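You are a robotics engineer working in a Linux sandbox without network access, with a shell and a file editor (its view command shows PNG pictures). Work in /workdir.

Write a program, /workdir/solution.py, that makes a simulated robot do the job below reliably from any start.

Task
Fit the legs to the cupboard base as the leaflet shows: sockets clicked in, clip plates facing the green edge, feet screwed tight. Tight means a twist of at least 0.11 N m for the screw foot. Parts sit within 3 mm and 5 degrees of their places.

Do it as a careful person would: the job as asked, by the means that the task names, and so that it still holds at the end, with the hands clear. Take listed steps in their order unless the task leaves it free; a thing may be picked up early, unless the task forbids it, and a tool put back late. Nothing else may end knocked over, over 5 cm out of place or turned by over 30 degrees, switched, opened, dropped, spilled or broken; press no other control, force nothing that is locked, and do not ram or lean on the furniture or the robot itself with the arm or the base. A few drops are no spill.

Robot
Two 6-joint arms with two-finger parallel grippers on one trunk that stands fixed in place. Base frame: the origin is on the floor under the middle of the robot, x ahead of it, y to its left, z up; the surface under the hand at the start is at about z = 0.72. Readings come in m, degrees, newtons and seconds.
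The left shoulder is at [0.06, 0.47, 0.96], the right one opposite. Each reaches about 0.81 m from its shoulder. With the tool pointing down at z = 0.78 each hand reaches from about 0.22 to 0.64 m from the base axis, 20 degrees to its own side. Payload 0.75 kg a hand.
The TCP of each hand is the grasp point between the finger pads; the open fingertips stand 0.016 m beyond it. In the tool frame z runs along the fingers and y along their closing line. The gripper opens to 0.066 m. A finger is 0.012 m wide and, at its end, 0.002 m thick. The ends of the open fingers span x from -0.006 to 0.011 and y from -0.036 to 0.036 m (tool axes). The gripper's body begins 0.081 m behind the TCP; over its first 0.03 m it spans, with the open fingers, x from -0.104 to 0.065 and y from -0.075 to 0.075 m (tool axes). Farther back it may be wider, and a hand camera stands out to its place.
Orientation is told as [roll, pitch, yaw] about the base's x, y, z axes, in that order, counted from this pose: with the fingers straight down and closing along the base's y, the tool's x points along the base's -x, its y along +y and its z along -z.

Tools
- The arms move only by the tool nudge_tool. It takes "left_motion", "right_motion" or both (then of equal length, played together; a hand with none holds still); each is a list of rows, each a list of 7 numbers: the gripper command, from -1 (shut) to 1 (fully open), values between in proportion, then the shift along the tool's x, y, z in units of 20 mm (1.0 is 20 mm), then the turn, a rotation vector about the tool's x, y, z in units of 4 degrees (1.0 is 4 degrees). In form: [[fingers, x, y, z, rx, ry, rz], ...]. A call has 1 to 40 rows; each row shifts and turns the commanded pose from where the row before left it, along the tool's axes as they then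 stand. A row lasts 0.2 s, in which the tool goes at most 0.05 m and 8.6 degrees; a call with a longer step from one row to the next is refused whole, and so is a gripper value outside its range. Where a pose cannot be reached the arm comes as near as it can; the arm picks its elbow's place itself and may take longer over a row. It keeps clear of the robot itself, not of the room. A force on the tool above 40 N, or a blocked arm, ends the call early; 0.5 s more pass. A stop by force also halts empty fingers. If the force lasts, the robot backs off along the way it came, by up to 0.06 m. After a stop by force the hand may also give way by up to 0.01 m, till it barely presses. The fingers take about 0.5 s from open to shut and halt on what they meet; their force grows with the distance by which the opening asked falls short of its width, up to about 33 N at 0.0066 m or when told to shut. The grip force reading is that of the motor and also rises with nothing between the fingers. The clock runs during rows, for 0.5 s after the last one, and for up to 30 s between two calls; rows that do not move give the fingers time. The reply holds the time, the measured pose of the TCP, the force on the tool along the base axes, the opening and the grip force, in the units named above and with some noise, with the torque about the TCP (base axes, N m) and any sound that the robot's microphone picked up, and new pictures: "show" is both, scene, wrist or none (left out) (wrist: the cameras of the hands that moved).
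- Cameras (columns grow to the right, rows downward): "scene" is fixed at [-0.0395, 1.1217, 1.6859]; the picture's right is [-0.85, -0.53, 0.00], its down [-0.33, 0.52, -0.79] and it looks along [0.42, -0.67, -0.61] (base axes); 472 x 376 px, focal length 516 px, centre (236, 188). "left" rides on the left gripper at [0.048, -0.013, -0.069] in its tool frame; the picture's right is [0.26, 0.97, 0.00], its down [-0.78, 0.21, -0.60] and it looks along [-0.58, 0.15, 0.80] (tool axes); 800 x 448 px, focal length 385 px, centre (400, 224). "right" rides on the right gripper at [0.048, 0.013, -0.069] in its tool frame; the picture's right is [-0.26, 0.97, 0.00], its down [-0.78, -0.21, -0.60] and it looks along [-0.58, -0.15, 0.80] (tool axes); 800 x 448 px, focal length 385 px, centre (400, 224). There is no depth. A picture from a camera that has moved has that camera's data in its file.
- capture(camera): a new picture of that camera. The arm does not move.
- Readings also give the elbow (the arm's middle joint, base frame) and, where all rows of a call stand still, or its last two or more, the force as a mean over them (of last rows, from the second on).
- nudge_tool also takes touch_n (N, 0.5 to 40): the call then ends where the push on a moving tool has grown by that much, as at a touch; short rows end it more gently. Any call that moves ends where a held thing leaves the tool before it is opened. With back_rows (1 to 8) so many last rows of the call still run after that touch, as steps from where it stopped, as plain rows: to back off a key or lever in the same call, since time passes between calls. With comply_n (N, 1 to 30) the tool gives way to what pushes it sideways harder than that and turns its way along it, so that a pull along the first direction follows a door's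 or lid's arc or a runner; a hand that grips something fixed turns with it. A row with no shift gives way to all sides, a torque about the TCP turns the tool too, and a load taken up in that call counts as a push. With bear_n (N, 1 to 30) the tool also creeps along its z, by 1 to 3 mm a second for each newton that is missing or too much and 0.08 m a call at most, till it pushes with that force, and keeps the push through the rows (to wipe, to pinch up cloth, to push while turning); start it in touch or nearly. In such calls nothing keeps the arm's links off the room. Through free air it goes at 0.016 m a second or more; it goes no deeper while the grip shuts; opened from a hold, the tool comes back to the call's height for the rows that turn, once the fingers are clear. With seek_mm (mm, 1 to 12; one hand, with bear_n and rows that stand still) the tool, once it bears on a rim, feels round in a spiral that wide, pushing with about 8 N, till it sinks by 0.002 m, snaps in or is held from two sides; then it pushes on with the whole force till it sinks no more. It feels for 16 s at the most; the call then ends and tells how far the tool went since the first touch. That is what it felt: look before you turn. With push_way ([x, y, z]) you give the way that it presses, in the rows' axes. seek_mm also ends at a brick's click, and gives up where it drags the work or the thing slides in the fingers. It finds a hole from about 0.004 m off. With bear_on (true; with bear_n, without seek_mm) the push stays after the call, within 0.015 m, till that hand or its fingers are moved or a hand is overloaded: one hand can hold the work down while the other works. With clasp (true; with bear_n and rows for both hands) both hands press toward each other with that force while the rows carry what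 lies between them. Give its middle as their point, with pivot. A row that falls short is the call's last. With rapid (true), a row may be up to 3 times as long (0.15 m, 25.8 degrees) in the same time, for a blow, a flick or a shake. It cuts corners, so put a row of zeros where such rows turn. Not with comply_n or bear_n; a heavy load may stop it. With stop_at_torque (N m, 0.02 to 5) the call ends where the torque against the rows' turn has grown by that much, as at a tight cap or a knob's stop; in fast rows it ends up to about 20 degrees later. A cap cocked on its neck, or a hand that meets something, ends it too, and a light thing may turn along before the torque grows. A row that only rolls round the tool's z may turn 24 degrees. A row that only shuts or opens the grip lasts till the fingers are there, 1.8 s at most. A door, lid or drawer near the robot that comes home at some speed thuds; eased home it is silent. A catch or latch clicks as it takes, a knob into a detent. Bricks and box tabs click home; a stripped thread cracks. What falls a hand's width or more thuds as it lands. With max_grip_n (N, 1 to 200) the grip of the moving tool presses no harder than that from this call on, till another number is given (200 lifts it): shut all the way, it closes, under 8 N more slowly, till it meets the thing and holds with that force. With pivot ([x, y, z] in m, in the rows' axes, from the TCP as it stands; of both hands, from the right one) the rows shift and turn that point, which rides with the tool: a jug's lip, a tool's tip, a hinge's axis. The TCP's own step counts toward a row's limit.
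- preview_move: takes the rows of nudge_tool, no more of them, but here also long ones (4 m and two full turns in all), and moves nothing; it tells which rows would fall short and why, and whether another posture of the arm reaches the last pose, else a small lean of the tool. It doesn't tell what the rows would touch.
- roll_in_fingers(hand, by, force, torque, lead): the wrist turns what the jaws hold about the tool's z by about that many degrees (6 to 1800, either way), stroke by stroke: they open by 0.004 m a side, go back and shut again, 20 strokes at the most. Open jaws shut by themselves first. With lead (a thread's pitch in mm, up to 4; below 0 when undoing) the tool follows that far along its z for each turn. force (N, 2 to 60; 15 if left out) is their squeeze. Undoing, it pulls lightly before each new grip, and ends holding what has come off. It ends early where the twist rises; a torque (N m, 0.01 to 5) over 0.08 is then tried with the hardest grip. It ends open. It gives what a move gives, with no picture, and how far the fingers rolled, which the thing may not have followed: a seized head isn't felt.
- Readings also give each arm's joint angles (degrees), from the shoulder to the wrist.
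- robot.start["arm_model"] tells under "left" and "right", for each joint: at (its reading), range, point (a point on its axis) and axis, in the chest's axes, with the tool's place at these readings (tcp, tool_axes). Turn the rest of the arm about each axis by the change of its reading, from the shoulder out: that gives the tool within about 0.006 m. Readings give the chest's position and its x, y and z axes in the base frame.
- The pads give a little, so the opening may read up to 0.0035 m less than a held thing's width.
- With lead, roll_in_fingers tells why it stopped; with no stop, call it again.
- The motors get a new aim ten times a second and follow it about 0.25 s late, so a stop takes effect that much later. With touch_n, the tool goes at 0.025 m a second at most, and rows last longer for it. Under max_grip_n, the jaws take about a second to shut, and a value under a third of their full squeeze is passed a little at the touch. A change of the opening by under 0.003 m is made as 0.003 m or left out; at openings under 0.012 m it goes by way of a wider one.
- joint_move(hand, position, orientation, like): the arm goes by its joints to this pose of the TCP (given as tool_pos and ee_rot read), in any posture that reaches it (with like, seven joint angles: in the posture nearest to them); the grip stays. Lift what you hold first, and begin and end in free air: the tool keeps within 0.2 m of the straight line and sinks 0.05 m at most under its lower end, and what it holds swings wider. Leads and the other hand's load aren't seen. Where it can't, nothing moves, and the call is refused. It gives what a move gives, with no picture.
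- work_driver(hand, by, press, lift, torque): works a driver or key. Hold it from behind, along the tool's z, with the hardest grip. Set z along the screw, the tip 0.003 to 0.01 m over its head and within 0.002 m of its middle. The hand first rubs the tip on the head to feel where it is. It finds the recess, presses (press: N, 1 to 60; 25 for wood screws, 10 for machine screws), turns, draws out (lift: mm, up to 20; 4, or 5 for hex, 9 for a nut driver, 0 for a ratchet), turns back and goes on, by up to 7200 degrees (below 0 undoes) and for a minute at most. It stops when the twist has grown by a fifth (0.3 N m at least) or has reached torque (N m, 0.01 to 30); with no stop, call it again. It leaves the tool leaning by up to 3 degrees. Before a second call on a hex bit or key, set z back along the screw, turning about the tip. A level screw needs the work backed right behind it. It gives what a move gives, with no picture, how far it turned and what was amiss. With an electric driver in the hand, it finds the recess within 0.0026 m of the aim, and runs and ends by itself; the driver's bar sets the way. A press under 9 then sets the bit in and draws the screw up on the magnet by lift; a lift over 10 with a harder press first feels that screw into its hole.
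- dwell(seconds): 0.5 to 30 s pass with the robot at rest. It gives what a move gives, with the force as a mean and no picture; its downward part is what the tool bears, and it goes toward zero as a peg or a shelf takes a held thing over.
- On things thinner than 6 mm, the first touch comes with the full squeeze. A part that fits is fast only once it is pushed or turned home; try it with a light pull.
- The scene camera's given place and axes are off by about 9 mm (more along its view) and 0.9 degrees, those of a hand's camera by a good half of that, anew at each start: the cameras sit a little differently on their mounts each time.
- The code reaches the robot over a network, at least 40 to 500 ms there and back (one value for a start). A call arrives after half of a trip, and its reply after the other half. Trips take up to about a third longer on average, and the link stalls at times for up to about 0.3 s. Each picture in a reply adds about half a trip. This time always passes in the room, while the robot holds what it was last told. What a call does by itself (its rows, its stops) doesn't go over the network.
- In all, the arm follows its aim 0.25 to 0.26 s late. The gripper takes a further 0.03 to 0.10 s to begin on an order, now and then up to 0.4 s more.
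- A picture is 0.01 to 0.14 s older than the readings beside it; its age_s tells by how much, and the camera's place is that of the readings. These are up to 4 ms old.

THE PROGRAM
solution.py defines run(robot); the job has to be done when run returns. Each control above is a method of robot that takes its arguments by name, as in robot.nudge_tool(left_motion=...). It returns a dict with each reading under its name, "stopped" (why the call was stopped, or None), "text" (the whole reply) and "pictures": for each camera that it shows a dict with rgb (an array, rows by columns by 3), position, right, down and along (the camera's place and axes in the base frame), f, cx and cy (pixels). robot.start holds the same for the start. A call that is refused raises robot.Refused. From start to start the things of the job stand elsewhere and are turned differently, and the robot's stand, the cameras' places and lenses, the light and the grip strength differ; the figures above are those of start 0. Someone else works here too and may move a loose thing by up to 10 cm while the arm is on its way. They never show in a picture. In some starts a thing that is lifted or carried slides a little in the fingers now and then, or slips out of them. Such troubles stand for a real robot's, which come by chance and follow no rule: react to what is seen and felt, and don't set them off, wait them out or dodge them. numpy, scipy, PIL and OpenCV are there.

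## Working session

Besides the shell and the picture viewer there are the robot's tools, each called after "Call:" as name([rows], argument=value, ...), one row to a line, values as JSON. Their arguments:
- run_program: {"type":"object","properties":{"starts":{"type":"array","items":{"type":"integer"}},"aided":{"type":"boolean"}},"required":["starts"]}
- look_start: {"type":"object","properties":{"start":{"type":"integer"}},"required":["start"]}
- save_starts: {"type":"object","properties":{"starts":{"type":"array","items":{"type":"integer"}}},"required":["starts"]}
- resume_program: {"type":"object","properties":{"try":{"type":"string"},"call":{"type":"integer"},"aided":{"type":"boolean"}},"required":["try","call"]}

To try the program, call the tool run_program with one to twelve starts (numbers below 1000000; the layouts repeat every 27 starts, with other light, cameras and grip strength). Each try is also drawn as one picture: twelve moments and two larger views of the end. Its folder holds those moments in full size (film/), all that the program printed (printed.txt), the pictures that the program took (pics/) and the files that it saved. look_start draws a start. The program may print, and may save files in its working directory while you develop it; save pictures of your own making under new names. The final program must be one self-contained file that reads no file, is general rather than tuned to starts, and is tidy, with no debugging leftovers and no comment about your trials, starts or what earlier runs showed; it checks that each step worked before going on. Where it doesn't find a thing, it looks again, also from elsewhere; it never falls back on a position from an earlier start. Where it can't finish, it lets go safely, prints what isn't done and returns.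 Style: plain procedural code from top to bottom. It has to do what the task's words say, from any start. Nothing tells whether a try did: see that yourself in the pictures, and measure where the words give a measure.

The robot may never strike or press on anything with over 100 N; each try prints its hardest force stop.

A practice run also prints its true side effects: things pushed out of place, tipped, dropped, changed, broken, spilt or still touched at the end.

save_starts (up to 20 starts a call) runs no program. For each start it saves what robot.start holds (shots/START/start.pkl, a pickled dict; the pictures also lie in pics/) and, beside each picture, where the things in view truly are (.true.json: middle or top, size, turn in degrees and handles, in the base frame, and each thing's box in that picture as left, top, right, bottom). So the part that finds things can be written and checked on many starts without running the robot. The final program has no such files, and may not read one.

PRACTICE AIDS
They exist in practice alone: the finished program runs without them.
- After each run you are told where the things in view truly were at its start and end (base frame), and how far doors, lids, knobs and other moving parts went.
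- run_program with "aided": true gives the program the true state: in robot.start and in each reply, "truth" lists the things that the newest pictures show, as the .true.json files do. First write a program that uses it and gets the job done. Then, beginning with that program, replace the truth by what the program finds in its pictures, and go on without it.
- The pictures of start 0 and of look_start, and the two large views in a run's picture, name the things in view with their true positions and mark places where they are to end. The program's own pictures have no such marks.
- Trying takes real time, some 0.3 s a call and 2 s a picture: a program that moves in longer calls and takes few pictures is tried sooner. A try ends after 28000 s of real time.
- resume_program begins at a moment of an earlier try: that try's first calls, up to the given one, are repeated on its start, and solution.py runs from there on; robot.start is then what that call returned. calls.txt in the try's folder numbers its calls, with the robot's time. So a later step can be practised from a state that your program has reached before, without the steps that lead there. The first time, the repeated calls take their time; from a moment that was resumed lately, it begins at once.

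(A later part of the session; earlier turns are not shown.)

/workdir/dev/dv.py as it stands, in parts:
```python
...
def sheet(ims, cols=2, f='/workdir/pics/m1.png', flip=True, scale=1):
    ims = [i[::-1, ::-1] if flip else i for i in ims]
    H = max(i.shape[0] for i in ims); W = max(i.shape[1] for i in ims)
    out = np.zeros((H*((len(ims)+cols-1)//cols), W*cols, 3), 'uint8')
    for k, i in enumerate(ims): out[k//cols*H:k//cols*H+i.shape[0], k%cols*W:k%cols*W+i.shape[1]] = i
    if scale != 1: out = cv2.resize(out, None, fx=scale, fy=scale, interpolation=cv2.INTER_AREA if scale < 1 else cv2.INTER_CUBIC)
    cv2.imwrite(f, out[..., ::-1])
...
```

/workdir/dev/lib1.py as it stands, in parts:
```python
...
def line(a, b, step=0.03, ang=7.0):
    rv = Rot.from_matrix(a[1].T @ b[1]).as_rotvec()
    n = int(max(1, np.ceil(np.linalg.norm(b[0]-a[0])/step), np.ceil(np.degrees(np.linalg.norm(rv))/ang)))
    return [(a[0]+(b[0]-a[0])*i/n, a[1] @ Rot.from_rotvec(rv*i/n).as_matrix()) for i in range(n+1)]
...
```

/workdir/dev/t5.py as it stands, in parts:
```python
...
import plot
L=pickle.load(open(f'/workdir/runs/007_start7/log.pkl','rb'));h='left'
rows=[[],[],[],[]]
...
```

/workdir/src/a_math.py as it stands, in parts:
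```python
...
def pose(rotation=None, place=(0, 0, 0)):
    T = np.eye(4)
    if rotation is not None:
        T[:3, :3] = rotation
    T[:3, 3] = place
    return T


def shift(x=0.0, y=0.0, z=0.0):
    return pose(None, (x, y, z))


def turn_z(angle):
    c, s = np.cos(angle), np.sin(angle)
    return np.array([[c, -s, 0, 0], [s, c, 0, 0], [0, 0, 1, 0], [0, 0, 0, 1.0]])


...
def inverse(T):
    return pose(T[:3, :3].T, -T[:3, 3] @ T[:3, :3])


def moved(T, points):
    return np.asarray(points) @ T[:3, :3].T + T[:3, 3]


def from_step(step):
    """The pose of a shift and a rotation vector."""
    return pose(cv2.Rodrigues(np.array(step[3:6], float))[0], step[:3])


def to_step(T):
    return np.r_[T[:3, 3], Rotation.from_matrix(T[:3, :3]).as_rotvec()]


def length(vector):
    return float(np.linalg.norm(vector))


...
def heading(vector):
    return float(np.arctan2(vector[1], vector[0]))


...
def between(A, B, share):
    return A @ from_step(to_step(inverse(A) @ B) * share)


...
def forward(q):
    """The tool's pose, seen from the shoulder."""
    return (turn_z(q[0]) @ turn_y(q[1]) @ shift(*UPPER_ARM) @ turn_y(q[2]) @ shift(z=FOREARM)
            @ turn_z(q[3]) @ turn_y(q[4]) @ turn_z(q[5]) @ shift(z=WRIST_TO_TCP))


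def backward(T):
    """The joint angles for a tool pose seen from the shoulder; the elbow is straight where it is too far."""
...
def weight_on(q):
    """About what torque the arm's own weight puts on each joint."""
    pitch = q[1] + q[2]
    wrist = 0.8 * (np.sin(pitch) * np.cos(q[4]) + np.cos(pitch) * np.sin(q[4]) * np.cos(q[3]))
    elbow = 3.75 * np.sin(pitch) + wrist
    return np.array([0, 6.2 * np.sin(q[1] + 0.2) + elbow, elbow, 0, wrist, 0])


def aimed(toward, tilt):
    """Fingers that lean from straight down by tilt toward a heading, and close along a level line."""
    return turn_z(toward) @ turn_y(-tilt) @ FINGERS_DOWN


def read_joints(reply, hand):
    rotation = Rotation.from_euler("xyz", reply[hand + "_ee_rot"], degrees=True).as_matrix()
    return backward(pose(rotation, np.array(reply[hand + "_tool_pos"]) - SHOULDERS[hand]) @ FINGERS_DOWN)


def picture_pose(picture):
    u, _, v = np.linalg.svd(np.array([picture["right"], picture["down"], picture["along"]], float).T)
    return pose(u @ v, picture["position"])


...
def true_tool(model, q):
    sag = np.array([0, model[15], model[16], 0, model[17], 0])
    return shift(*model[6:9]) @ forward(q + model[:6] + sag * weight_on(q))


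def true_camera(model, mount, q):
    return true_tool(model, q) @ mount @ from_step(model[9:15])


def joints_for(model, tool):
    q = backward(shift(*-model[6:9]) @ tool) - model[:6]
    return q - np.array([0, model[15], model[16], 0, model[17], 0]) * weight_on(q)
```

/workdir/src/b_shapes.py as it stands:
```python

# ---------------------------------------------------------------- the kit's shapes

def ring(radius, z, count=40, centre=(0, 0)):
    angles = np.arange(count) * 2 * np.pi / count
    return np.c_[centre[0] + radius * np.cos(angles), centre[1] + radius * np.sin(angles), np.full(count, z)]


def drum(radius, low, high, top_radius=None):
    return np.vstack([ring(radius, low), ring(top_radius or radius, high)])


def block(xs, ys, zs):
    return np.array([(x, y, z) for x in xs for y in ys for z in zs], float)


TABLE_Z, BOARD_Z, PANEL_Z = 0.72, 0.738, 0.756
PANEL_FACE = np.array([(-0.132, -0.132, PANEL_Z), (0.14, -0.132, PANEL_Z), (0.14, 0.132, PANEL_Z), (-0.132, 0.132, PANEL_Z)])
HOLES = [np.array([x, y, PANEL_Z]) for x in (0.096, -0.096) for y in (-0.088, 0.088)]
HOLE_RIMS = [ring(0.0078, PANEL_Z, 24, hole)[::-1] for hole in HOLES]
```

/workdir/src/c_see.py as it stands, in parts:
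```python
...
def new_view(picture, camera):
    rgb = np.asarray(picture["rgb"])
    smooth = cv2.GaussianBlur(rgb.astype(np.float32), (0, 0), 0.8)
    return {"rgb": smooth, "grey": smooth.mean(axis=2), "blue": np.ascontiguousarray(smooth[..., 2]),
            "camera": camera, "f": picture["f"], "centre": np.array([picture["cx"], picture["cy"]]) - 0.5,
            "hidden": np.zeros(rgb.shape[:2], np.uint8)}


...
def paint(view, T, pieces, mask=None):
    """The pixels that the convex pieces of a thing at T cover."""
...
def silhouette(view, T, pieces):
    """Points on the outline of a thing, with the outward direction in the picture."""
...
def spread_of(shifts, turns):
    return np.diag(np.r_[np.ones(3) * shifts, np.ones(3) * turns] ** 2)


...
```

View /workdir/pics/m1.png

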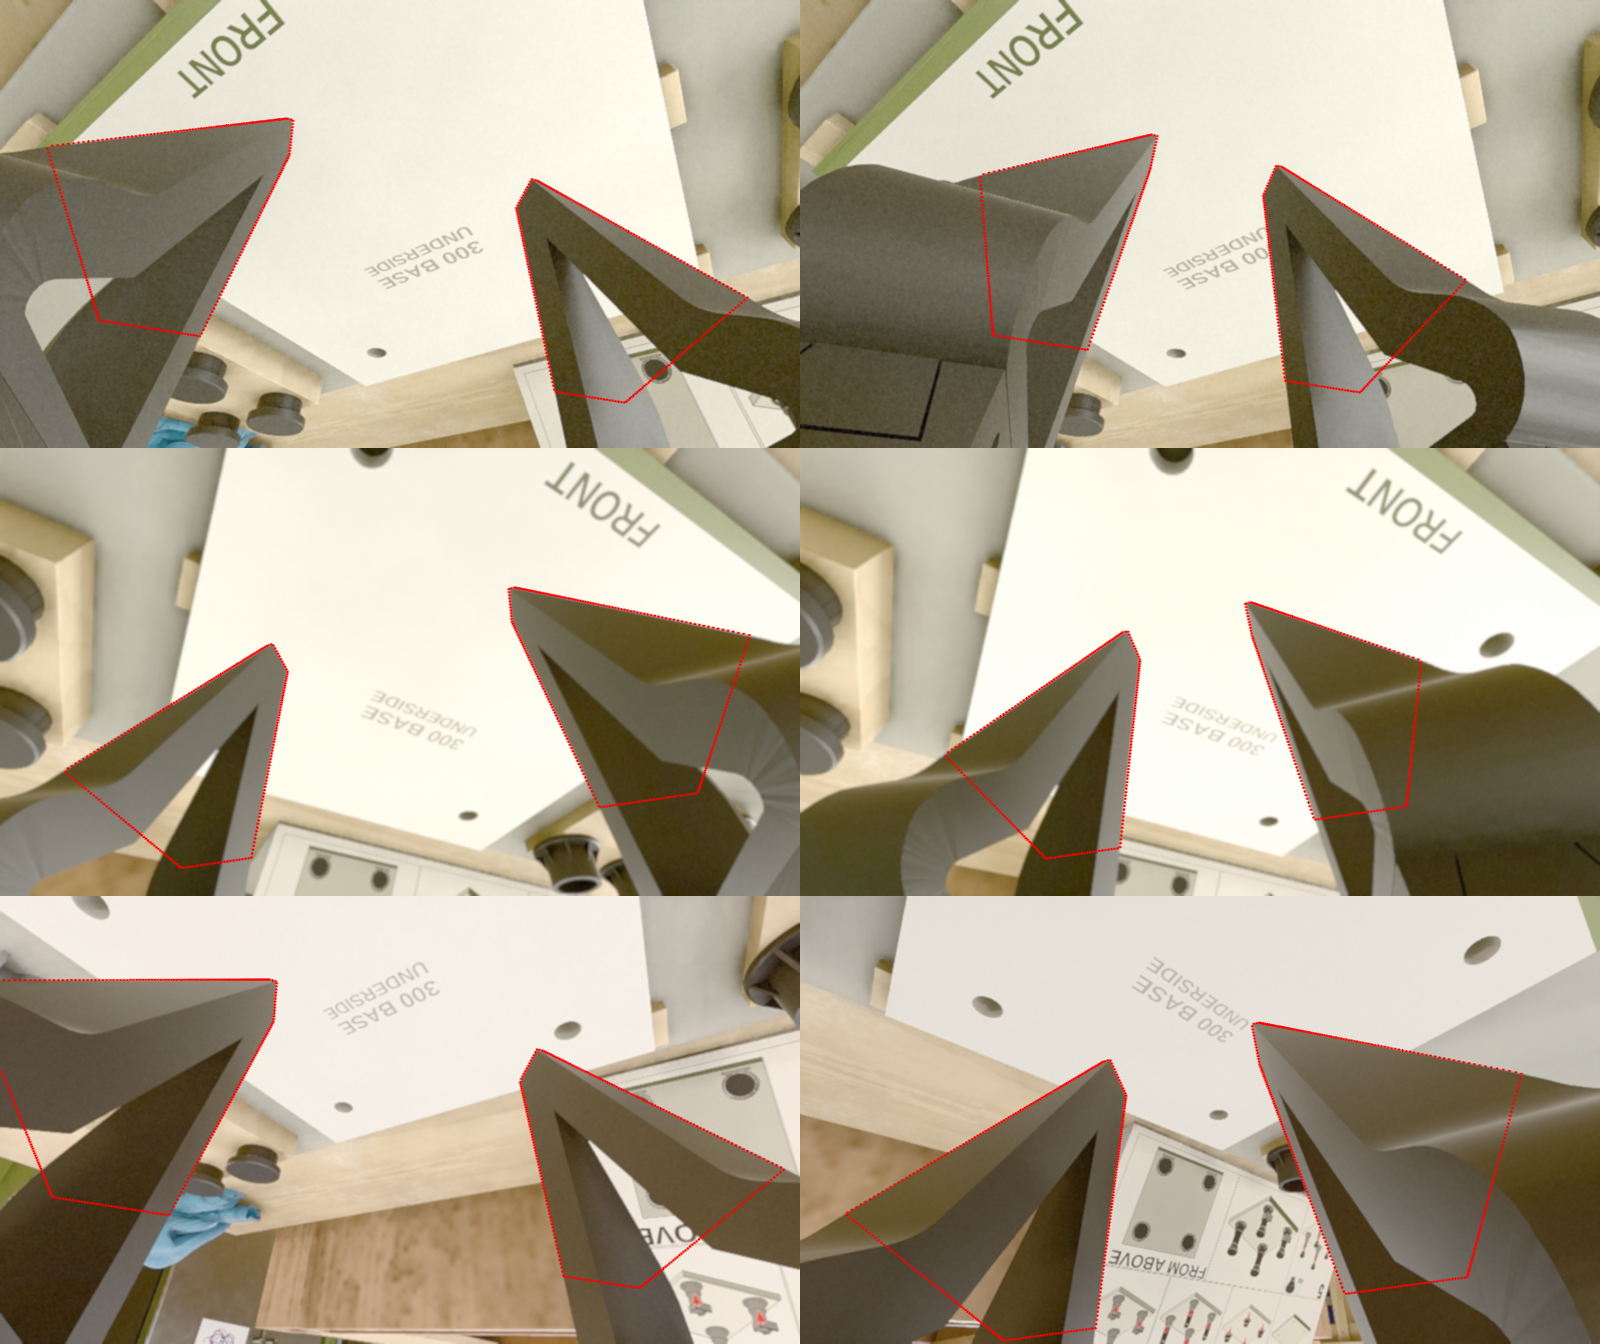

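```bash
cd /workdir/dev; cat plot.py; cat > t12.py <<'E'
from dv import *
from plot import *
L=pickle.load(open('/workdir/runs/007_start7/log.pkl','rb')); h='left'
Q=np.array([read_joints(l,h) for l in L])/DEG; C=np.array([backward(pose(l['cmd'][h][1],l['cmd'][h][0]-SHOULDERS[h])) for l in L])/DEG
tags=[l['tag'] for l in L]; st=[i for i in range(1,len(L)) if tags[i]=='arr' and tags[i-1]!='arr']; print(st, [weight_on(Q[i]*DEG).round(1) for i in st])
im=np.full((1200,1600,3),255,'uint8')
for r,s in enumerate(st):
    for c,j in enumerate((0,1,2,4)):
        x=Q[s:s+75,j]-Q[s,j]; y=(Q-C)[s:s+75,j]; sx=170/max(abs(x).max(),.2); sy=55 if j else 300
        o=np.array([c*400+200,r*400+220]); cv2.line(im,(c*400,o[1]),(c*400+390,o[1]),(200,200,200))
        for k in (-2,-1,1,2,3): cv2.line(im,(c*400,int(o[1]-k*sy)),(c*400+390,int(o[1]-k*sy)),(235,235,235)) if j else 0
        P=(o+np.c_[x*sx,-y*sy]).astype(int)
        for k in range(1,len(P)):
            col={'arr':(0,0,0),'rad':(255,0,0),'tan':(0,160,0),'z':(0,0,255),'down':(200,0,200)}[tags[s+k]]; cv2.line(im,tuple(P[k-1]),tuple(P[k]),col); cv2.circle(im,tuple(P[k]),2,col,-1)
        cv2.putText(im,'j%d xmax %.2f'%(j,abs(x).max()),(c*400+5,r*400+15),0,.5,(0,0,0))
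cv2.imwrite('/workdir/pics/m1.png',im[...,::-1])
E
python t12.py
```

```text
import numpy as np, cv2
COL=[(200,0,0),(0,150,0),(0,0,220),(200,120,0),(160,0,160),(0,150,160),(90,90,90)]
def panel(series,title='',W=600,H=300,x=None):
    im=np.full((H,W,3),255,'uint8'); S=[np.asarray(s,float) for s in series]
    lo=min(np.nanmin(s) for s in S);hi=max(np.nanmax(s) for s in S);hi=hi+1e-9
    st=10**np.floor(np.log10((hi-lo)/2));st=st*(2 if (hi-lo)/st>10 else 1)
    Y=lambda v:int(H-10-(v-lo)/(hi-lo)*(H-30))
    for v in np.arange(np.ceil(lo/st)*st,hi,st):
        cv2.line(im,(35,Y(v)),(W,Y(v)),(220,220,220));cv2.putText(im,'%g'%round(v,4),(0,Y(v)+4),0,.4,(0,0,0))
    for k,s in enumerate(S):
        xx=np.arange(len(s)) if x is None else np.asarray(x,float)
        pts=np.array([[35+(a-xx.min())/(np.ptp(xx)+1e-9)*(W-40),Y(v)] for a,v in zip(xx,s)]).astype(int)
        cv2.polylines(im,[pts],False,COL[k%7],1,cv2.LINE_AA)
        for p in pts: cv2.circle(im,tuple(p),1,COL[k%7],-1)
    cv2.putText(im,title,(40,14),0,.5,(0,0,0));return im
def save(rows,f='/workdir/pics/m1.png'):
    cv2.imwrite(f,np.vstack([np.hstack(r) for r in rows])[...,::-1])
[3, 80, 157] [array([0. , 8.6, 3.6, 0. , 0. , 0. ]), array([0. , 9.7, 4.1, 0. , 0.5, 0. ]), array([ 0. , 10.3,  4.3,  0. ,  0.6,  0. ])]
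```

View /workdir/pics/m1.png

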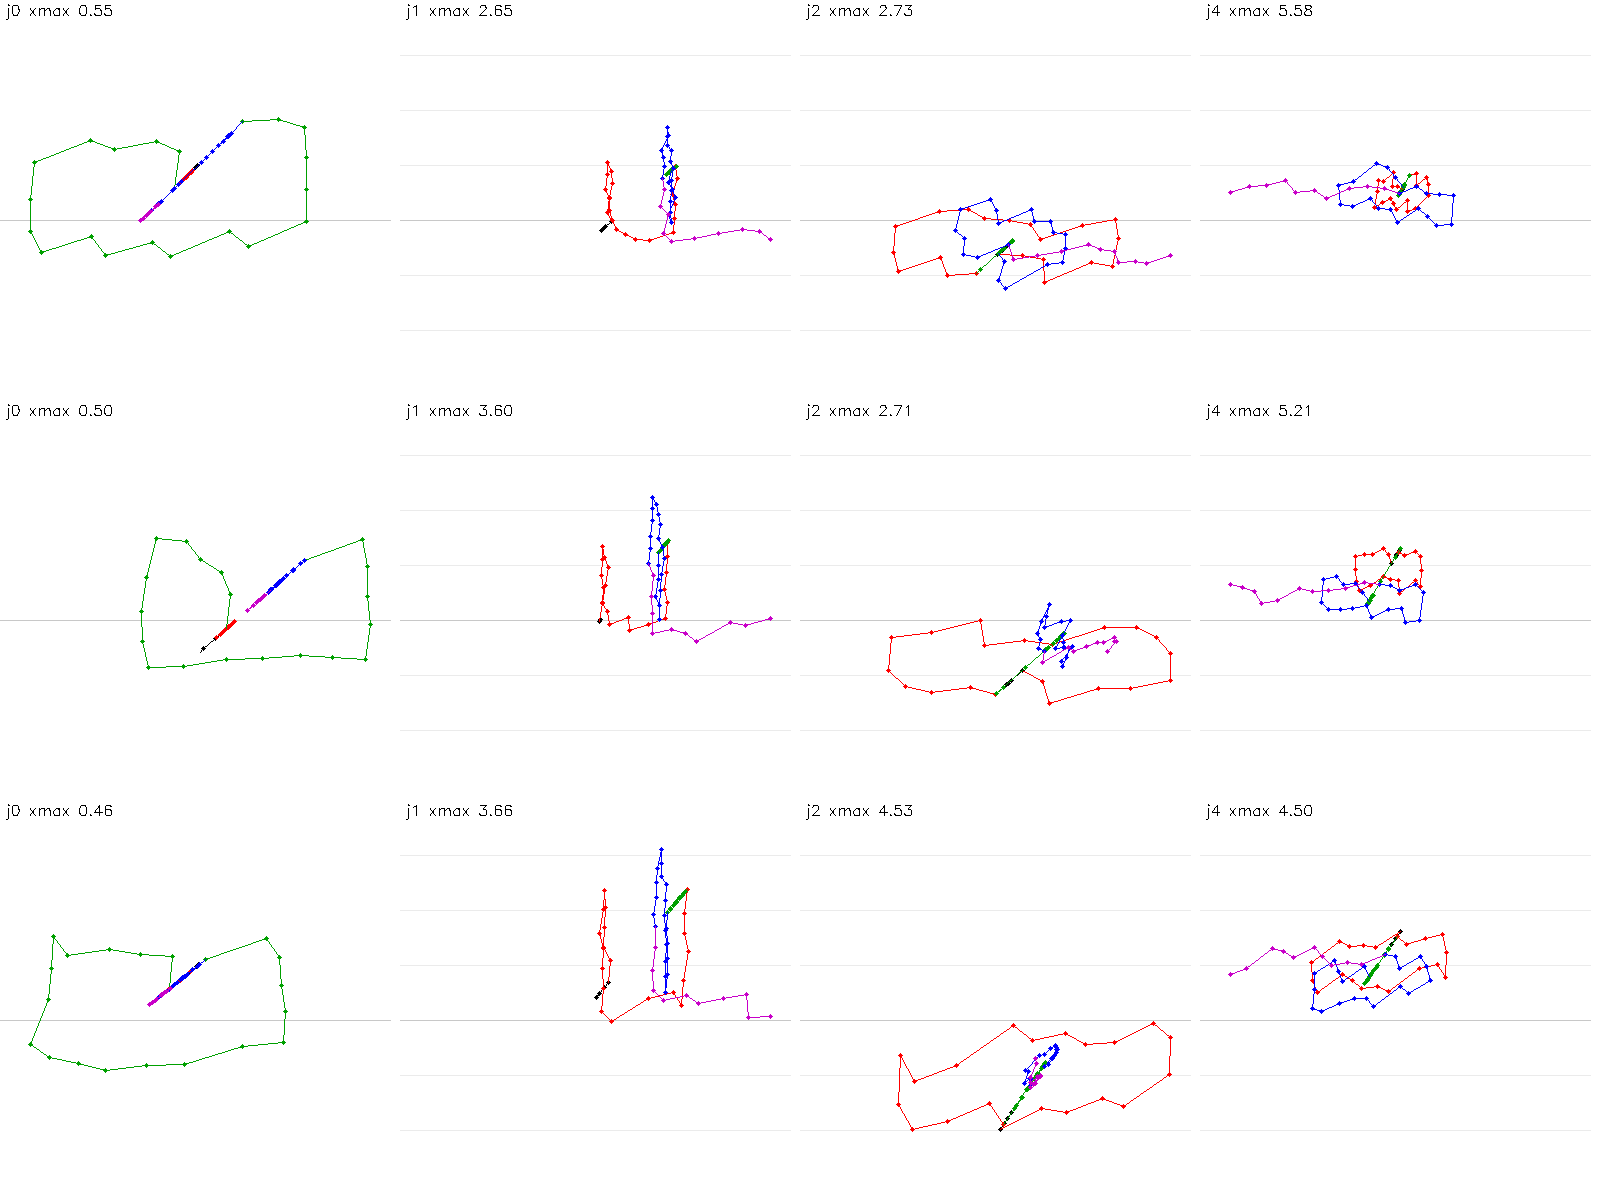

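```bash
cd /workdir; cat >> src/b_shapes.py <<'E'
# Each part's frame has its origin at its lower end and z along its axis; a clip's plate lies toward its x.
CLIP_ANGLES = np.linspace(-149, 149, 13) * DEG
CLIP_RING = [np.array([(r * np.cos(a), r * np.sin(a), z) for r in (0.0165, 0.02) for a in pair for z in (0, 0.018)])
             for pair in zip(CLIP_ANGLES, CLIP_ANGLES[1:])]
PIECES = {
    "socket": [drum(0.0072, 0, 0.01), drum(0.029, 0.01, 0.014), drum(0.02, 0.014, 0.042)],
    "tube": [drum(0.016, 0, 0.085)],
    "foot": [drum(0.011, 0, 0.024), drum(0.0182, 0.024, 0.04), np.vstack([drum(0.025, 0.04, 0.045), ring(0.024, 0.046)])],
    "clip": CLIP_RING + [block((0.018, 0.0265), (-0.0075, 0.0075), (0, 0.018)), block((0.0265, 0.0302), (-0.022, 0.022), (0, 0.026))],
}


def finger_blades(opening):
    blade = np.vstack([block((-0.0014, 0.0086), (0, 0.0016), (0.0172,)), block((-0.018, 0.018), (0.0045, 0.0223), (-0.03,))])
    return [(blade + (0, opening / 2, 0)) * (1, side, 1) for side in (-1, 1)]


def finger_pieces(opening):
    blade = np.vstack([block((-0.0014, 0.0086), (0, 0.0016), (0.0172,)), block((-0.03, 0.025), (0.007, 0.037), (-0.063,))])
    knuckle = drum(0.0135, 0.005, 0.028)[::2, [0, 2, 1]] + (0.015, 0, -0.045)
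    root = block((-0.03, 0.024), (0.006, 0.03), (-0.08, -0.05))
    return [(piece + (0, opening / 2, 0)) * (1, side, 1) for side in (-1, 1) for piece in (blade, knuckle, root)]
E
cd dev; cat > t13.py <<'E'
from dv import *
cal=pickle.load(open('cal.pkl','rb'))
ims=[]
for name,sel in (('007_start3',[(6,'left'),(8,'left'),(9,'left'),(20,'right')]),('006_start7',[(18,'left'),(49,'right')])):
    L=pickle.load(open(f'/workdir/runs/{name}/log.pkl','rb'))
    for i,h in sel:
        m,mount=cal[name,h]; v=new_view(L[i]['pictures'][h],mount@from_step(m[9:15])); w=L[i][h+'_grip_width']
        mask=paint(v,np.eye(4),finger_pieces(w)); im=(255*(v['rgb']/255)**.5).astype('uint8'); im[cv2.Canny(mask,50,100)>0]=(255,0,0); ims.append(im)
sheet(ims,flip=False,scale=.75)
E
python t13.py
```

```text
(no output)
```

View /workdir/pics/m1.png

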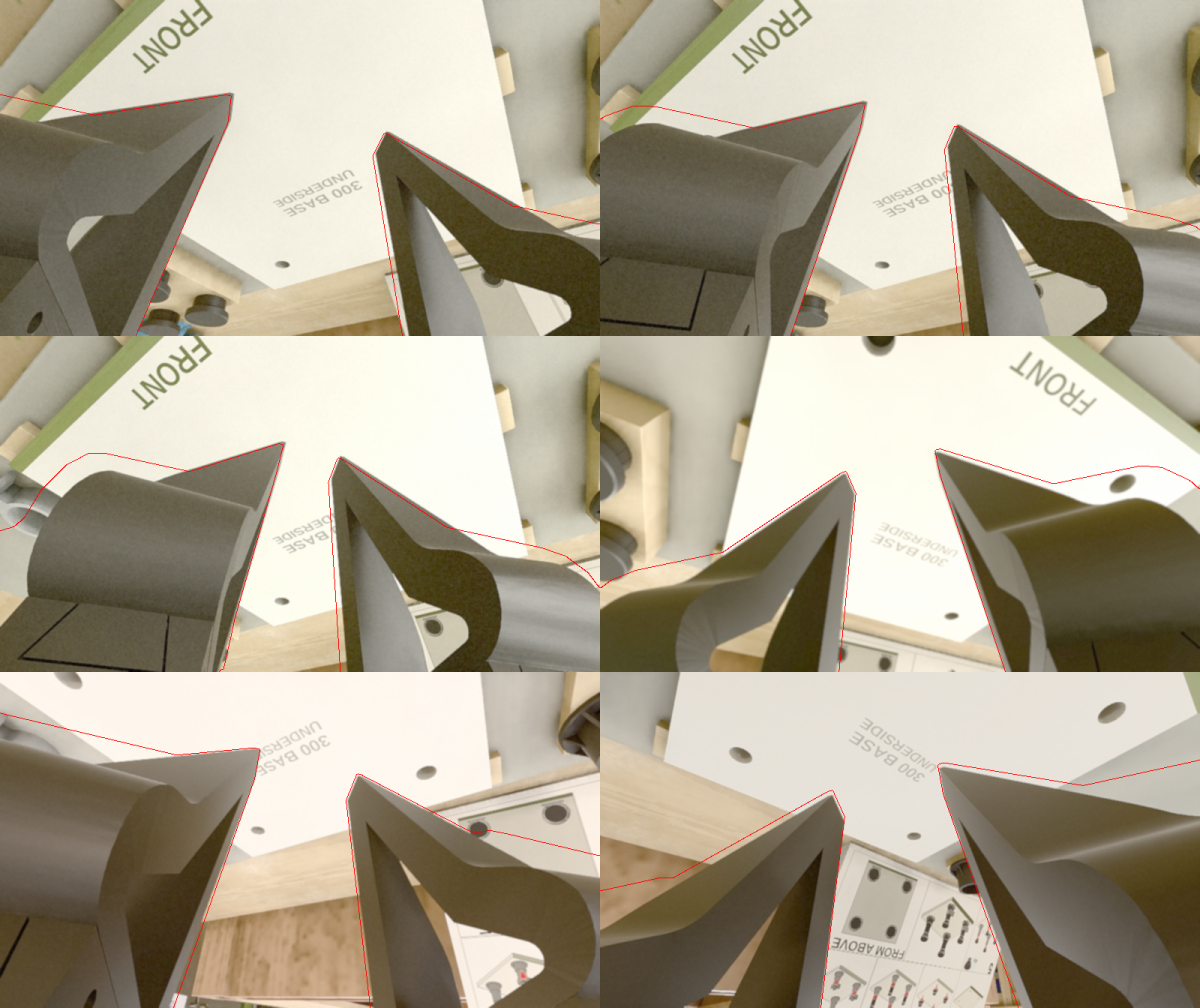

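```bash
cd /workdir; sed -i 's/knuckle = drum(0.0135, 0.005, 0.028)\[::2, \[0, 2, 1\]\] + (0.015, 0, -0.045)/knuckle = drum(0.013, 0.005, 0.027)[::2, [0, 2, 1]] + (0.0145, 0, -0.0455)/' src/b_shapes.py
cat > src/d_move.py <<'E'

# ---------------------------------------------------------------- moving the arms

FULL_OPENING = 0.066
JOINT_LOW = np.array([-165, -92, 23, -165, 12, -168]) * DEG
JOINT_HIGH = np.array([165, 66, 165, 165, 120, 168]) * DEG


def new_arm(start, hand):
    q = read_joints(start, hand)
    return {"hand": hand, "q": q, "aim": q.copy(), "play": np.zeros((2, 6)), "grip": 1.0, "opening": FULL_OPENING,
            "mount": inverse(shift(*SHOULDERS[hand]) @ forward(q)) @ picture_pose(start["pictures"][hand]),
            "model": np.r_[np.zeros(6), SHOULDERS[hand], np.zeros(9)], "sightings": [], "held": None}


def tool_of(arm):
    return true_tool(arm["model"], arm["q"])


def resting_error(arm, q, way):
    """How far friction and weight leave each joint from its aim, after moving it in the given directions."""
    load = weight_on(q)
    middle = np.array([0, 0.24 * load[1] - 0.9, -0.13 * load[2], 0.2, 0.3 + 0.6 * load[4], 0])
    half = np.array([0.15, 0.14 * abs(load[1]), 0.55, 0.2, 0.35, 0.25])
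    return (middle - way * half) * DEG + np.where(way > 0, arm["play"][0], arm["play"][1])


def note_reply(job, reply):
    job["reply"] = reply
    for hand in HANDS:
        job[hand]["q"] = read_joints(reply, hand)
        job[hand]["opening"] = reply[hand + "_grip_width"]


def row_steps(q_from, q_to, stride):
    """Joint angles on the straight way between two postures, a row apart."""
    marks = [forward(q_from + (q_to - q_from) * share) for share in np.linspace(0, 1, 5)]
    steps = np.array([to_step(inverse(A) @ B) for A, B in zip(marks, marks[1:])])
    need = max(np.linalg.norm(steps[:, :3], axis=1).max() / stride, np.linalg.norm(steps[:, 3:], axis=1).max() / (7 * DEG))
    count = max(1, int(np.ceil(4 * need)))
    return [q_from + (q_to - q_from) * (i + 1) / count for i in range(count)]


def rows_for(aims, grips):
    poses = [forward(q) for q in aims]
    return [[float(grip), *(to_step(inverse(A) @ B) / np.repeat([0.02, 4 * DEG], 3)).tolist()]
            for A, B, grip in zip(poses, poses[1:], grips)]


def send(job, arm, rows, **options):
    note_reply(job, job["robot"].nudge_tool(**{arm["hand"] + "_motion": rows}, **options))
    return job["reply"]


def follow(job, arm, path, stride=0.03, rest=0, learn=True, **options):
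    """Take the joints through a list of postures, aiming past each by what friction will keep back."""
    aims, before, error, way = [arm["aim"]], arm["q"], arm["q"] - arm["aim"], np.zeros(6)
    for goal in path:
        for q in row_steps(before, goal, stride):
            way = np.clip((q - before) / (0.08 * DEG), -1, 1)
            error = error + np.abs(way) * (resting_error(arm, q, np.sign(way)) - error)
            aims += row_steps(aims[-1], q - error, 0.045)
            before = q
    aims += [aims[-1]] * rest
    rows = rows_for(aims, [arm["grip"]] * len(aims))
    for first in range(0, len(rows), 40):
        last = first + 40 >= len(rows)
        reply = send(job, arm, rows[first:first + 40], **(options if last else {}))
        arm["aim"] = aims[min(first + 40, len(rows))]
        if reply["stopped"] or "out of reach" in reply["text"]:
            arm["aim"] = arm["q"].copy()
            return False
    if learn:
        missed = np.clip(arm["q"] - before, -1 * DEG, 1 * DEG)
        arm["play"] += 0.6 * missed * np.array([way > 0.9, way < -0.9])
    return True


def straight(arm, tool, start=None):
    """Postures that take the tool along a straight line."""
    start = tool_of(arm) if start is None else start
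    count = 1 + int(length(tool[:3, 3] - start[:3, 3]) / 0.01)
    return [joints_for(arm["model"], between(start, tool, (i + 1) / count)) for i in range(count)]


def set_fingers(job, arm, opening, **options):
    arm["grip"] = float(np.clip(2 * opening / FULL_OPENING - 1, -1, 1))
    return send(job, arm, [[arm["grip"], 0, 0, 0, 0, 0, 0]], **options)


def settle(job, arm, tool, point=(0, 0, 0), within=0.7 * MM, tries=6):
    """Correct the joints till a point that rides with the tool stands over its place."""
    for _ in range(tries):
        miss = moved(tool_of(arm), point) - moved(tool, point)
        if length(miss[:2]) < within and abs(miss[2]) < 2.5 * within:
            return True
        follow(job, arm, [joints_for(arm["model"], tool)], stride=0.01)
    return False
E
cat > src/e_calib.py <<'E'

# ---------------------------------------------------------------- learning where the arms truly are

MODEL_SPREAD = np.r_[np.full(6, 0.06), 0.03, 0.03, 0.002, np.full(3, 0.005), np.full(3, 0.01), np.full(3, 0.001)]


def camera_slopes(arm, q):
    """How the camera's pose changes with each figure of the arm's model."""
    back = inverse(true_camera(arm["model"], arm["mount"], q))
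    changes = [back @ true_camera(arm["model"] + 1e-5 * unit, arm["mount"], q) for unit in np.eye(18)]
    return np.array([[T[0, 3], T[1, 3], T[2, 3], T[2, 1], T[0, 2], T[1, 0]] for T in changes]).T / 1e-5


def refit_model(arm, afresh=False):
    """Fit the arm's model to all camera poses that the panel has shown, and to the fingers' place in the picture."""
    for _ in range(5 if afresh else 2):
        known = np.diag(MODEL_SPREAD ** -2)
        told = known @ (arm["guess"] - arm["model"])
        if "fingers" in arm:
            known[9:15, 9:15] += arm["fingers"]["known"]
            told[9:15] += arm["fingers"]["known"] @ (arm["fingers"]["step"] - arm["model"][9:15])
        for sighting in arm["sightings"]:
            if afresh or "slopes" not in sighting:
                sighting["slopes"] = camera_slopes(arm, sighting["q"])
            miss = to_step(inverse(true_camera(arm["model"], arm["mount"], sighting["q"])) @ sighting["camera"])
            sighting["misfit"] = miss @ sighting["known"] @ miss
            weight = sighting["known"] / (1 if afresh else 1 + sighting["misfit"] / 20)
            known += sighting["slopes"].T @ weight @ sighting["slopes"]
            told += sighting["slopes"].T @ weight @ miss
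        arm["doubt"] = np.linalg.inv(known)
        arm["model"] = arm["model"] + arm["doubt"] @ told


def blurred(known, spread):
    """What is still known after an unknown step of the given spread."""
    return np.linalg.inv(np.linalg.inv(known + np.eye(6)) + spread)


def sight_panel(view, outline, spread, reaches):
    """The camera's pose as the panel's edges show it."""
    found = fit([view], view["camera"], inverse(view["camera"]), outline, spread, reaches)
    found["camera"] = view["camera"] @ from_step(-np.linalg.solve(found["known"] + np.linalg.inv(spread) / 100, found["told"]))
    found["likely"] = inverse(found["pose"]) @ view["camera"]
    return found


def add_sighting(arm, q, found):
    arm["sightings"].append({"q": q, "camera": found["camera"], "known": blurred(found["known"], spread_of(0.3 * MM, 0.04 * DEG))})


def finger_outline(view, T):
    points, outward = silhouette(view, T, finger_blades(view["opening"]))
    tips = points[:, 2] > -0.018
    return points[tips], outward[tips], np.ones(tips.sum())


def sight_fingers(arm, views):
    """The camera's place on its mount, from the fingers' outline."""
    camera = arm["mount"] @ from_step(arm["model"][9:15])
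    views = [dict(view, camera=camera, hidden=np.zeros_like(view["hidden"])) for view in views]
    found = fit(views, camera, inverse(camera), finger_outline, spread_of(4 * MM, 0.5 * DEG), (22, 14, 8, 4, 2, 2))
    if found["share"] > 0.4:
        arm["fingers"] = {"step": to_step(inverse(arm["mount"]) @ inverse(found["pose"]) @ camera),
                          "known": blurred(found["known"] / len(views), spread_of(0.3 * MM, 0.15 * DEG))}
    return found


def calibrate(arm, views):
    """Fit the arm's model to pictures of the panel; True if they agree with it."""
    arm["guess"] = arm["model"].copy()
    for reaches in ((24, 16, 10, 6, 3, 2), (6, 3, 2, 2)):
        first_pass = not arm["sightings"]
        arm["sightings"] = []
        for view in views:
            camera = true_camera(arm["model"], arm["mount"], view["q"])
            turns = (-4 * DEG, 0, 4 * DEG) if first_pass and len(arm["sightings"]) < 1 else (0,)
            tries = [sight_panel(dict(view, camera=camera @ from_step([0, 0, 0, a, b, 0])), panel_outline, spread_of(0.01, 0.05), reaches)
                     for a in turns for b in turns]
            found = max(tries, key=lambda one: one["on_edge"])
            if found["on_edge"] > 120:
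                add_sighting(arm, view["q"], found)
                if first_pass:
                    refit_model(arm, afresh=True)
        if first_pass:
            sight_fingers(arm, views)
        refit_model(arm, afresh=True)
        refit_model(arm)
    for view in views:
        view["camera"] = true_camera(arm["model"], arm["mount"], view["q"])
    return sum(sighting["misfit"] < 30 for sighting in arm["sightings"]) >= 4


def view_from(job, arm):
    """The hand camera's picture of the last reply."""
    view = new_view(job["reply"]["pictures"][arm["hand"]], true_camera(arm["model"], arm["mount"], arm["q"]))
    view.update(q=arm["q"], opening=arm["opening"], hand=arm["hand"])
    return view
E
cat > dev/exp.py <<'E'

# ---- experiment helpers
import pickle, time
np.set_printoptions(suppress=True, linewidth=250, precision=2)
LOG=[]
def say(*a):
    with open('say.txt','a') as f: print(*a,file=f)
def extra(r): return [l for l in r['text'].split('\n') if not l.startswith(('t:','left_','right_','chest','left joints','right joints'))]
_send=send
def send(job,arm,rows,**o):
    r=_send(job,arm,rows,**o); h=arm['hand']
    LOG.append(dict(r,hand=h,model=arm['model'].copy(),mount=arm['mount'],tag=job.get('tag'),held=arm['held']))
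    for t in r.get('truth') or []: job.setdefault('truth',{})
    if job.get('loud',True): say(len(LOG),job.get('tag'),h[0],'t%.1f'%r['t'],'n%d'%len(rows),(tool_of(arm)[:3,3]*1e3).round(1),'F',r[h+'_wrist_force'],'M',r[h+'_moment'],'w',r[h+'_grip_width'],r[h+'_grip_force'],{k:v for k,v in o.items() if k!='show'} or '',r['stopped'] or '',extra(r) or '')
    return r
def true_things(job,r=None):
    r=r or job['reply']; out=[]
    for t in r.get('truth') or []:
        k={'leg tube':'tube','leg socket':'socket','screw foot':'foot','plinth clip':'clip'}.get(t['name'])
        if k: out.append((k,np.array(t['centre'])-[.54,job['yb'],0],t['yaw'],t['tilt']))
    return out
def tell(job,kind,near):
    c=[t for t in true_things(job) if t[0]==kind]
    if c:
        t=min(c,key=lambda t:length(t[1][:2]-near[:2])); say('   TRUE',kind,(t[1]*1e3).round(),t[2],t[3]); return t
def azim(arm,p): return heading(np.array(p)-arm['model'][6:9])
def go(job,arm,T,**o): return follow(job,arm,[joints_for(arm['model'],T)],**o)
def park(job,arm): follow(job,arm,[backward(shift(.2,0,.03)@aimed(0,0))])
def prelude(robot,hands=HANDS):
    job={'robot':robot,'reply':robot.start}
    job['yb']=yb=[t for t in robot.start['truth'] if 'panel' in t['name']][0]['centre'][1]
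    for h in HANDS: job[h]=new_arm(robot.start,h); job[h]['model'][6:9]-=[.54,yb,0]
    job['loud']=False; job['all']=true_things(job)
    for h in ('right','left'):
        arm=job[h]; views=[]
        if h in hands:
            for az,tilt,d,c in ((0,0,.27,(0,0)),(35,15,.22,(0,0)),(-30,5,.24,(0,0)),(10,35,.24,(0.03,0)),(-15,15,.17,(-.03,0)),(0,-15,.3,(-.05,0))):
                R=aimed(azim(arm,[0,0,0])+az*DEG*(1 if h=='left' else -1),tilt*DEG); C=R@arm['mount']
                T=shift(*(np.r_[c,PANEL_Z]-C[:3,2]*(d+.08)-C[:3,3]))@R; q=joints_for(arm['model'],T)
                if (q<JOINT_LOW).any() or (q>JOINT_HIGH).any(): say('skip',q/DEG); continue
                follow(job,arm,[q],rest=2,show='wrist'); views.append(view_from(job,arm))
                job['all']+=[t for t in true_things(job) if all(length(t[1]-u[1])>.005 for u in job['all'])]
            t0=time.process_time(); ok=calibrate(arm,views)
            say(h,ok,'cpu %.1f'%(time.process_time()-t0),np.array([s['misfit'] for s in arm['sightings']]),arm['model'][:6]/DEG,(arm['model']-arm['guess'])[6:12]*1e3,arm['model'][12:]/DEG,'fingers' in arm)
        park(job,arm)
    job['loud']=True
    return job
def finish():
    pickle.dump(LOG,open('log.pkl','wb'))
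E
cat > dev/e1.py <<'E'
def down(arm): return (tool_of(arm)[:3,:3].T@[0,0,-1.]).tolist()
def pick(job,arm,p,tilt,az=None):
    job['tag']='pick'; R=aimed(azim(arm,p) if az is None else az,tilt); T=shift(*p)@R@shift(-.0025)
    go(job,arm,shift(z=.96-p[2])@T); follow(job,arm,straight(arm,shift(z=.03)@T),stride=.015,show='wrist',rest=1)
    follow(job,arm,straight(arm,T),stride=.005); settle(job,arm,T,within=1*MM)
    set_fingers(job,arm,0,show='wrist'); T=tool_of(arm)
    follow(job,arm,straight(arm,shift(z=.03)@T),stride=.005,show='wrist',rest=1); follow(job,arm,straight(arm,shift(z=.96-p[2])@T),stride=.02,show='wrist',rest=1)
    return T
def put(job,arm,held,base,off,how,kind):
    job['tag']='put'; G=inverse(held); G=turn_z(azim(arm,base)-heading(G[:3,1])+np.pi/2)@G; T=shift(*base)@shift(*off)@G
    go(job,arm,shift(z=.96-T[2,3])@T); follow(job,arm,straight(arm,shift(z=.015)@T),stride=.015)
    follow(job,arm,straight(arm,shift(z=.004)@T),stride=.004); settle(job,arm,shift(z=.004)@T,held[:3,3]); 
    send(job,arm,[[arm['grip'],0,0,0,0,0,0]],show='wrist'); tell(job,kind,base); say('   tip',(moved(tool_of(arm),held[:3,3])-base)*1e3)
    job['tag']='press'
    for o in how:
        o=dict(o); send(job,arm,[[arm['grip'],0,0,0,0,0,0]]*o.pop('n',5),push_way=down(arm),show='wrist',**o); tell(job,kind,base); say('   tip',(moved(tool_of(arm),held[:3,3])-base)*1e3)
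def leave(job,arm,kind,base):
    job['tag']='leave'; send(job,arm,[[arm['grip'],0,0,0,0,0,0]]); set_fingers(job,arm,.066); arm['aim']=arm['q']-resting_error(arm,arm['q'],np.zeros(6)); T=tool_of(arm)
    follow(job,arm,straight(arm,shift(z=.04)@T),stride=.008,learn=False,show='wrist'); tell(job,kind,base);  follow(job,arm,straight(arm,shift(z=.96-T[2,3])@T),learn=False)
def run(robot):
    job=prelude(robot); L,Rr=job['left'],job['right']
    try:
        case={.11:0,.01:1,-.04:2,-.09:3}[round(job['yb'],2)]; tilt=(10,15,25,25)[case]*DEG; base=HOLES[3]
        off=[(0,0,0),(.0015,0,0),(0,.003,0),(0,0,0)][case]
        how=[[dict(bear_n=5),dict(bear_n=12),dict(bear_n=25)],[dict(bear_n=25,seek_mm=4)],[dict(bear_n=25,seek_mm=5)],[dict(bear_n=25,seek_mm=4)]][case]
        T=pick(job,L,np.array([.025,.205,.780]),tilt); put(job,L,inverse(T)@shift(.025,.205,.74),base,off,how,'socket'); leave(job,L,'socket',base)
        tubes=[t for t in job['all'] if t[0]=='tube' and t[3]==0]; t=min(tubes,key=lambda t:t[1][0])[1]
        T=pick(job,L,t+[0,0,.030],tilt); put(job,L,inverse(T)@shift(*(t-[0,0,.0425])),base+[0,0,.032],off,how,'tube'); leave(job,L,'tube',base)
        park(job,L); base=base+[0,0,.089]
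        if case==3: arm=Rr; tilt=20*DEG
        else: arm=Rr; tilt=(50,40,30)[case]*DEG
        T=pick(job,arm,np.array([.025,-.205,.783]),tilt); put(job,arm,inverse(T)@shift(.025,-.205,.74),base,off,[dict(bear_n=6,seek_mm=4),dict(bear_n=12)],'foot'); leave(job,arm,'foot',base)
    finally: finish()
E
cat src/[a-w]_*.py dev/exp.py dev/e1.py > solution.py; python - <<'E'
import json,glob
for s in range(27):
    d=json.load(open(f'/workdir/shots/{s}/pics/000_scene.true.json'))['things'] if glob.glob(f'/workdir/shots/{s}/pics/000_scene.true.json') else None
    print(s,[t['centre'][1] for t in d if 'panel' in t['name'] or 'board' in t['name']][:1],end='; ')
E
```

```text
0 [0.11]; 1 [0.01]; 2 [0.01]; 3 [-0.04]; 4 [-0.09]; 5 [-0.09]; 6 [0.01]; 7 [0.01]; 8 [0.01]; 9 [-0.04]; 10 [-0.09]; 11 [0.01]; 12 [0.01]; 13 [-0.09]; 14 [-0.04]; 15 [0.01]; 16 [0.01]; 17 [0.01]; 18 [0.11]; 19 [0.01]; 20 [0.01]; 21 [0.01]; 22 [-0.04]; 23 [-0.04]; 24 [-0.04]; 25 [0.01]; 26 [0.01]; 
```

```bash
cd /workdir; sed -i 's/        if case==3: arm=Rr; tilt=20\*DEG/        if case==0: return\n        if case==3: arm=Rr; tilt=20*DEG/' dev/e1.py; cat src/[a-w]_*.py dev/exp.py dev/e1.py > solution.py
```

```text
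(no output)
```

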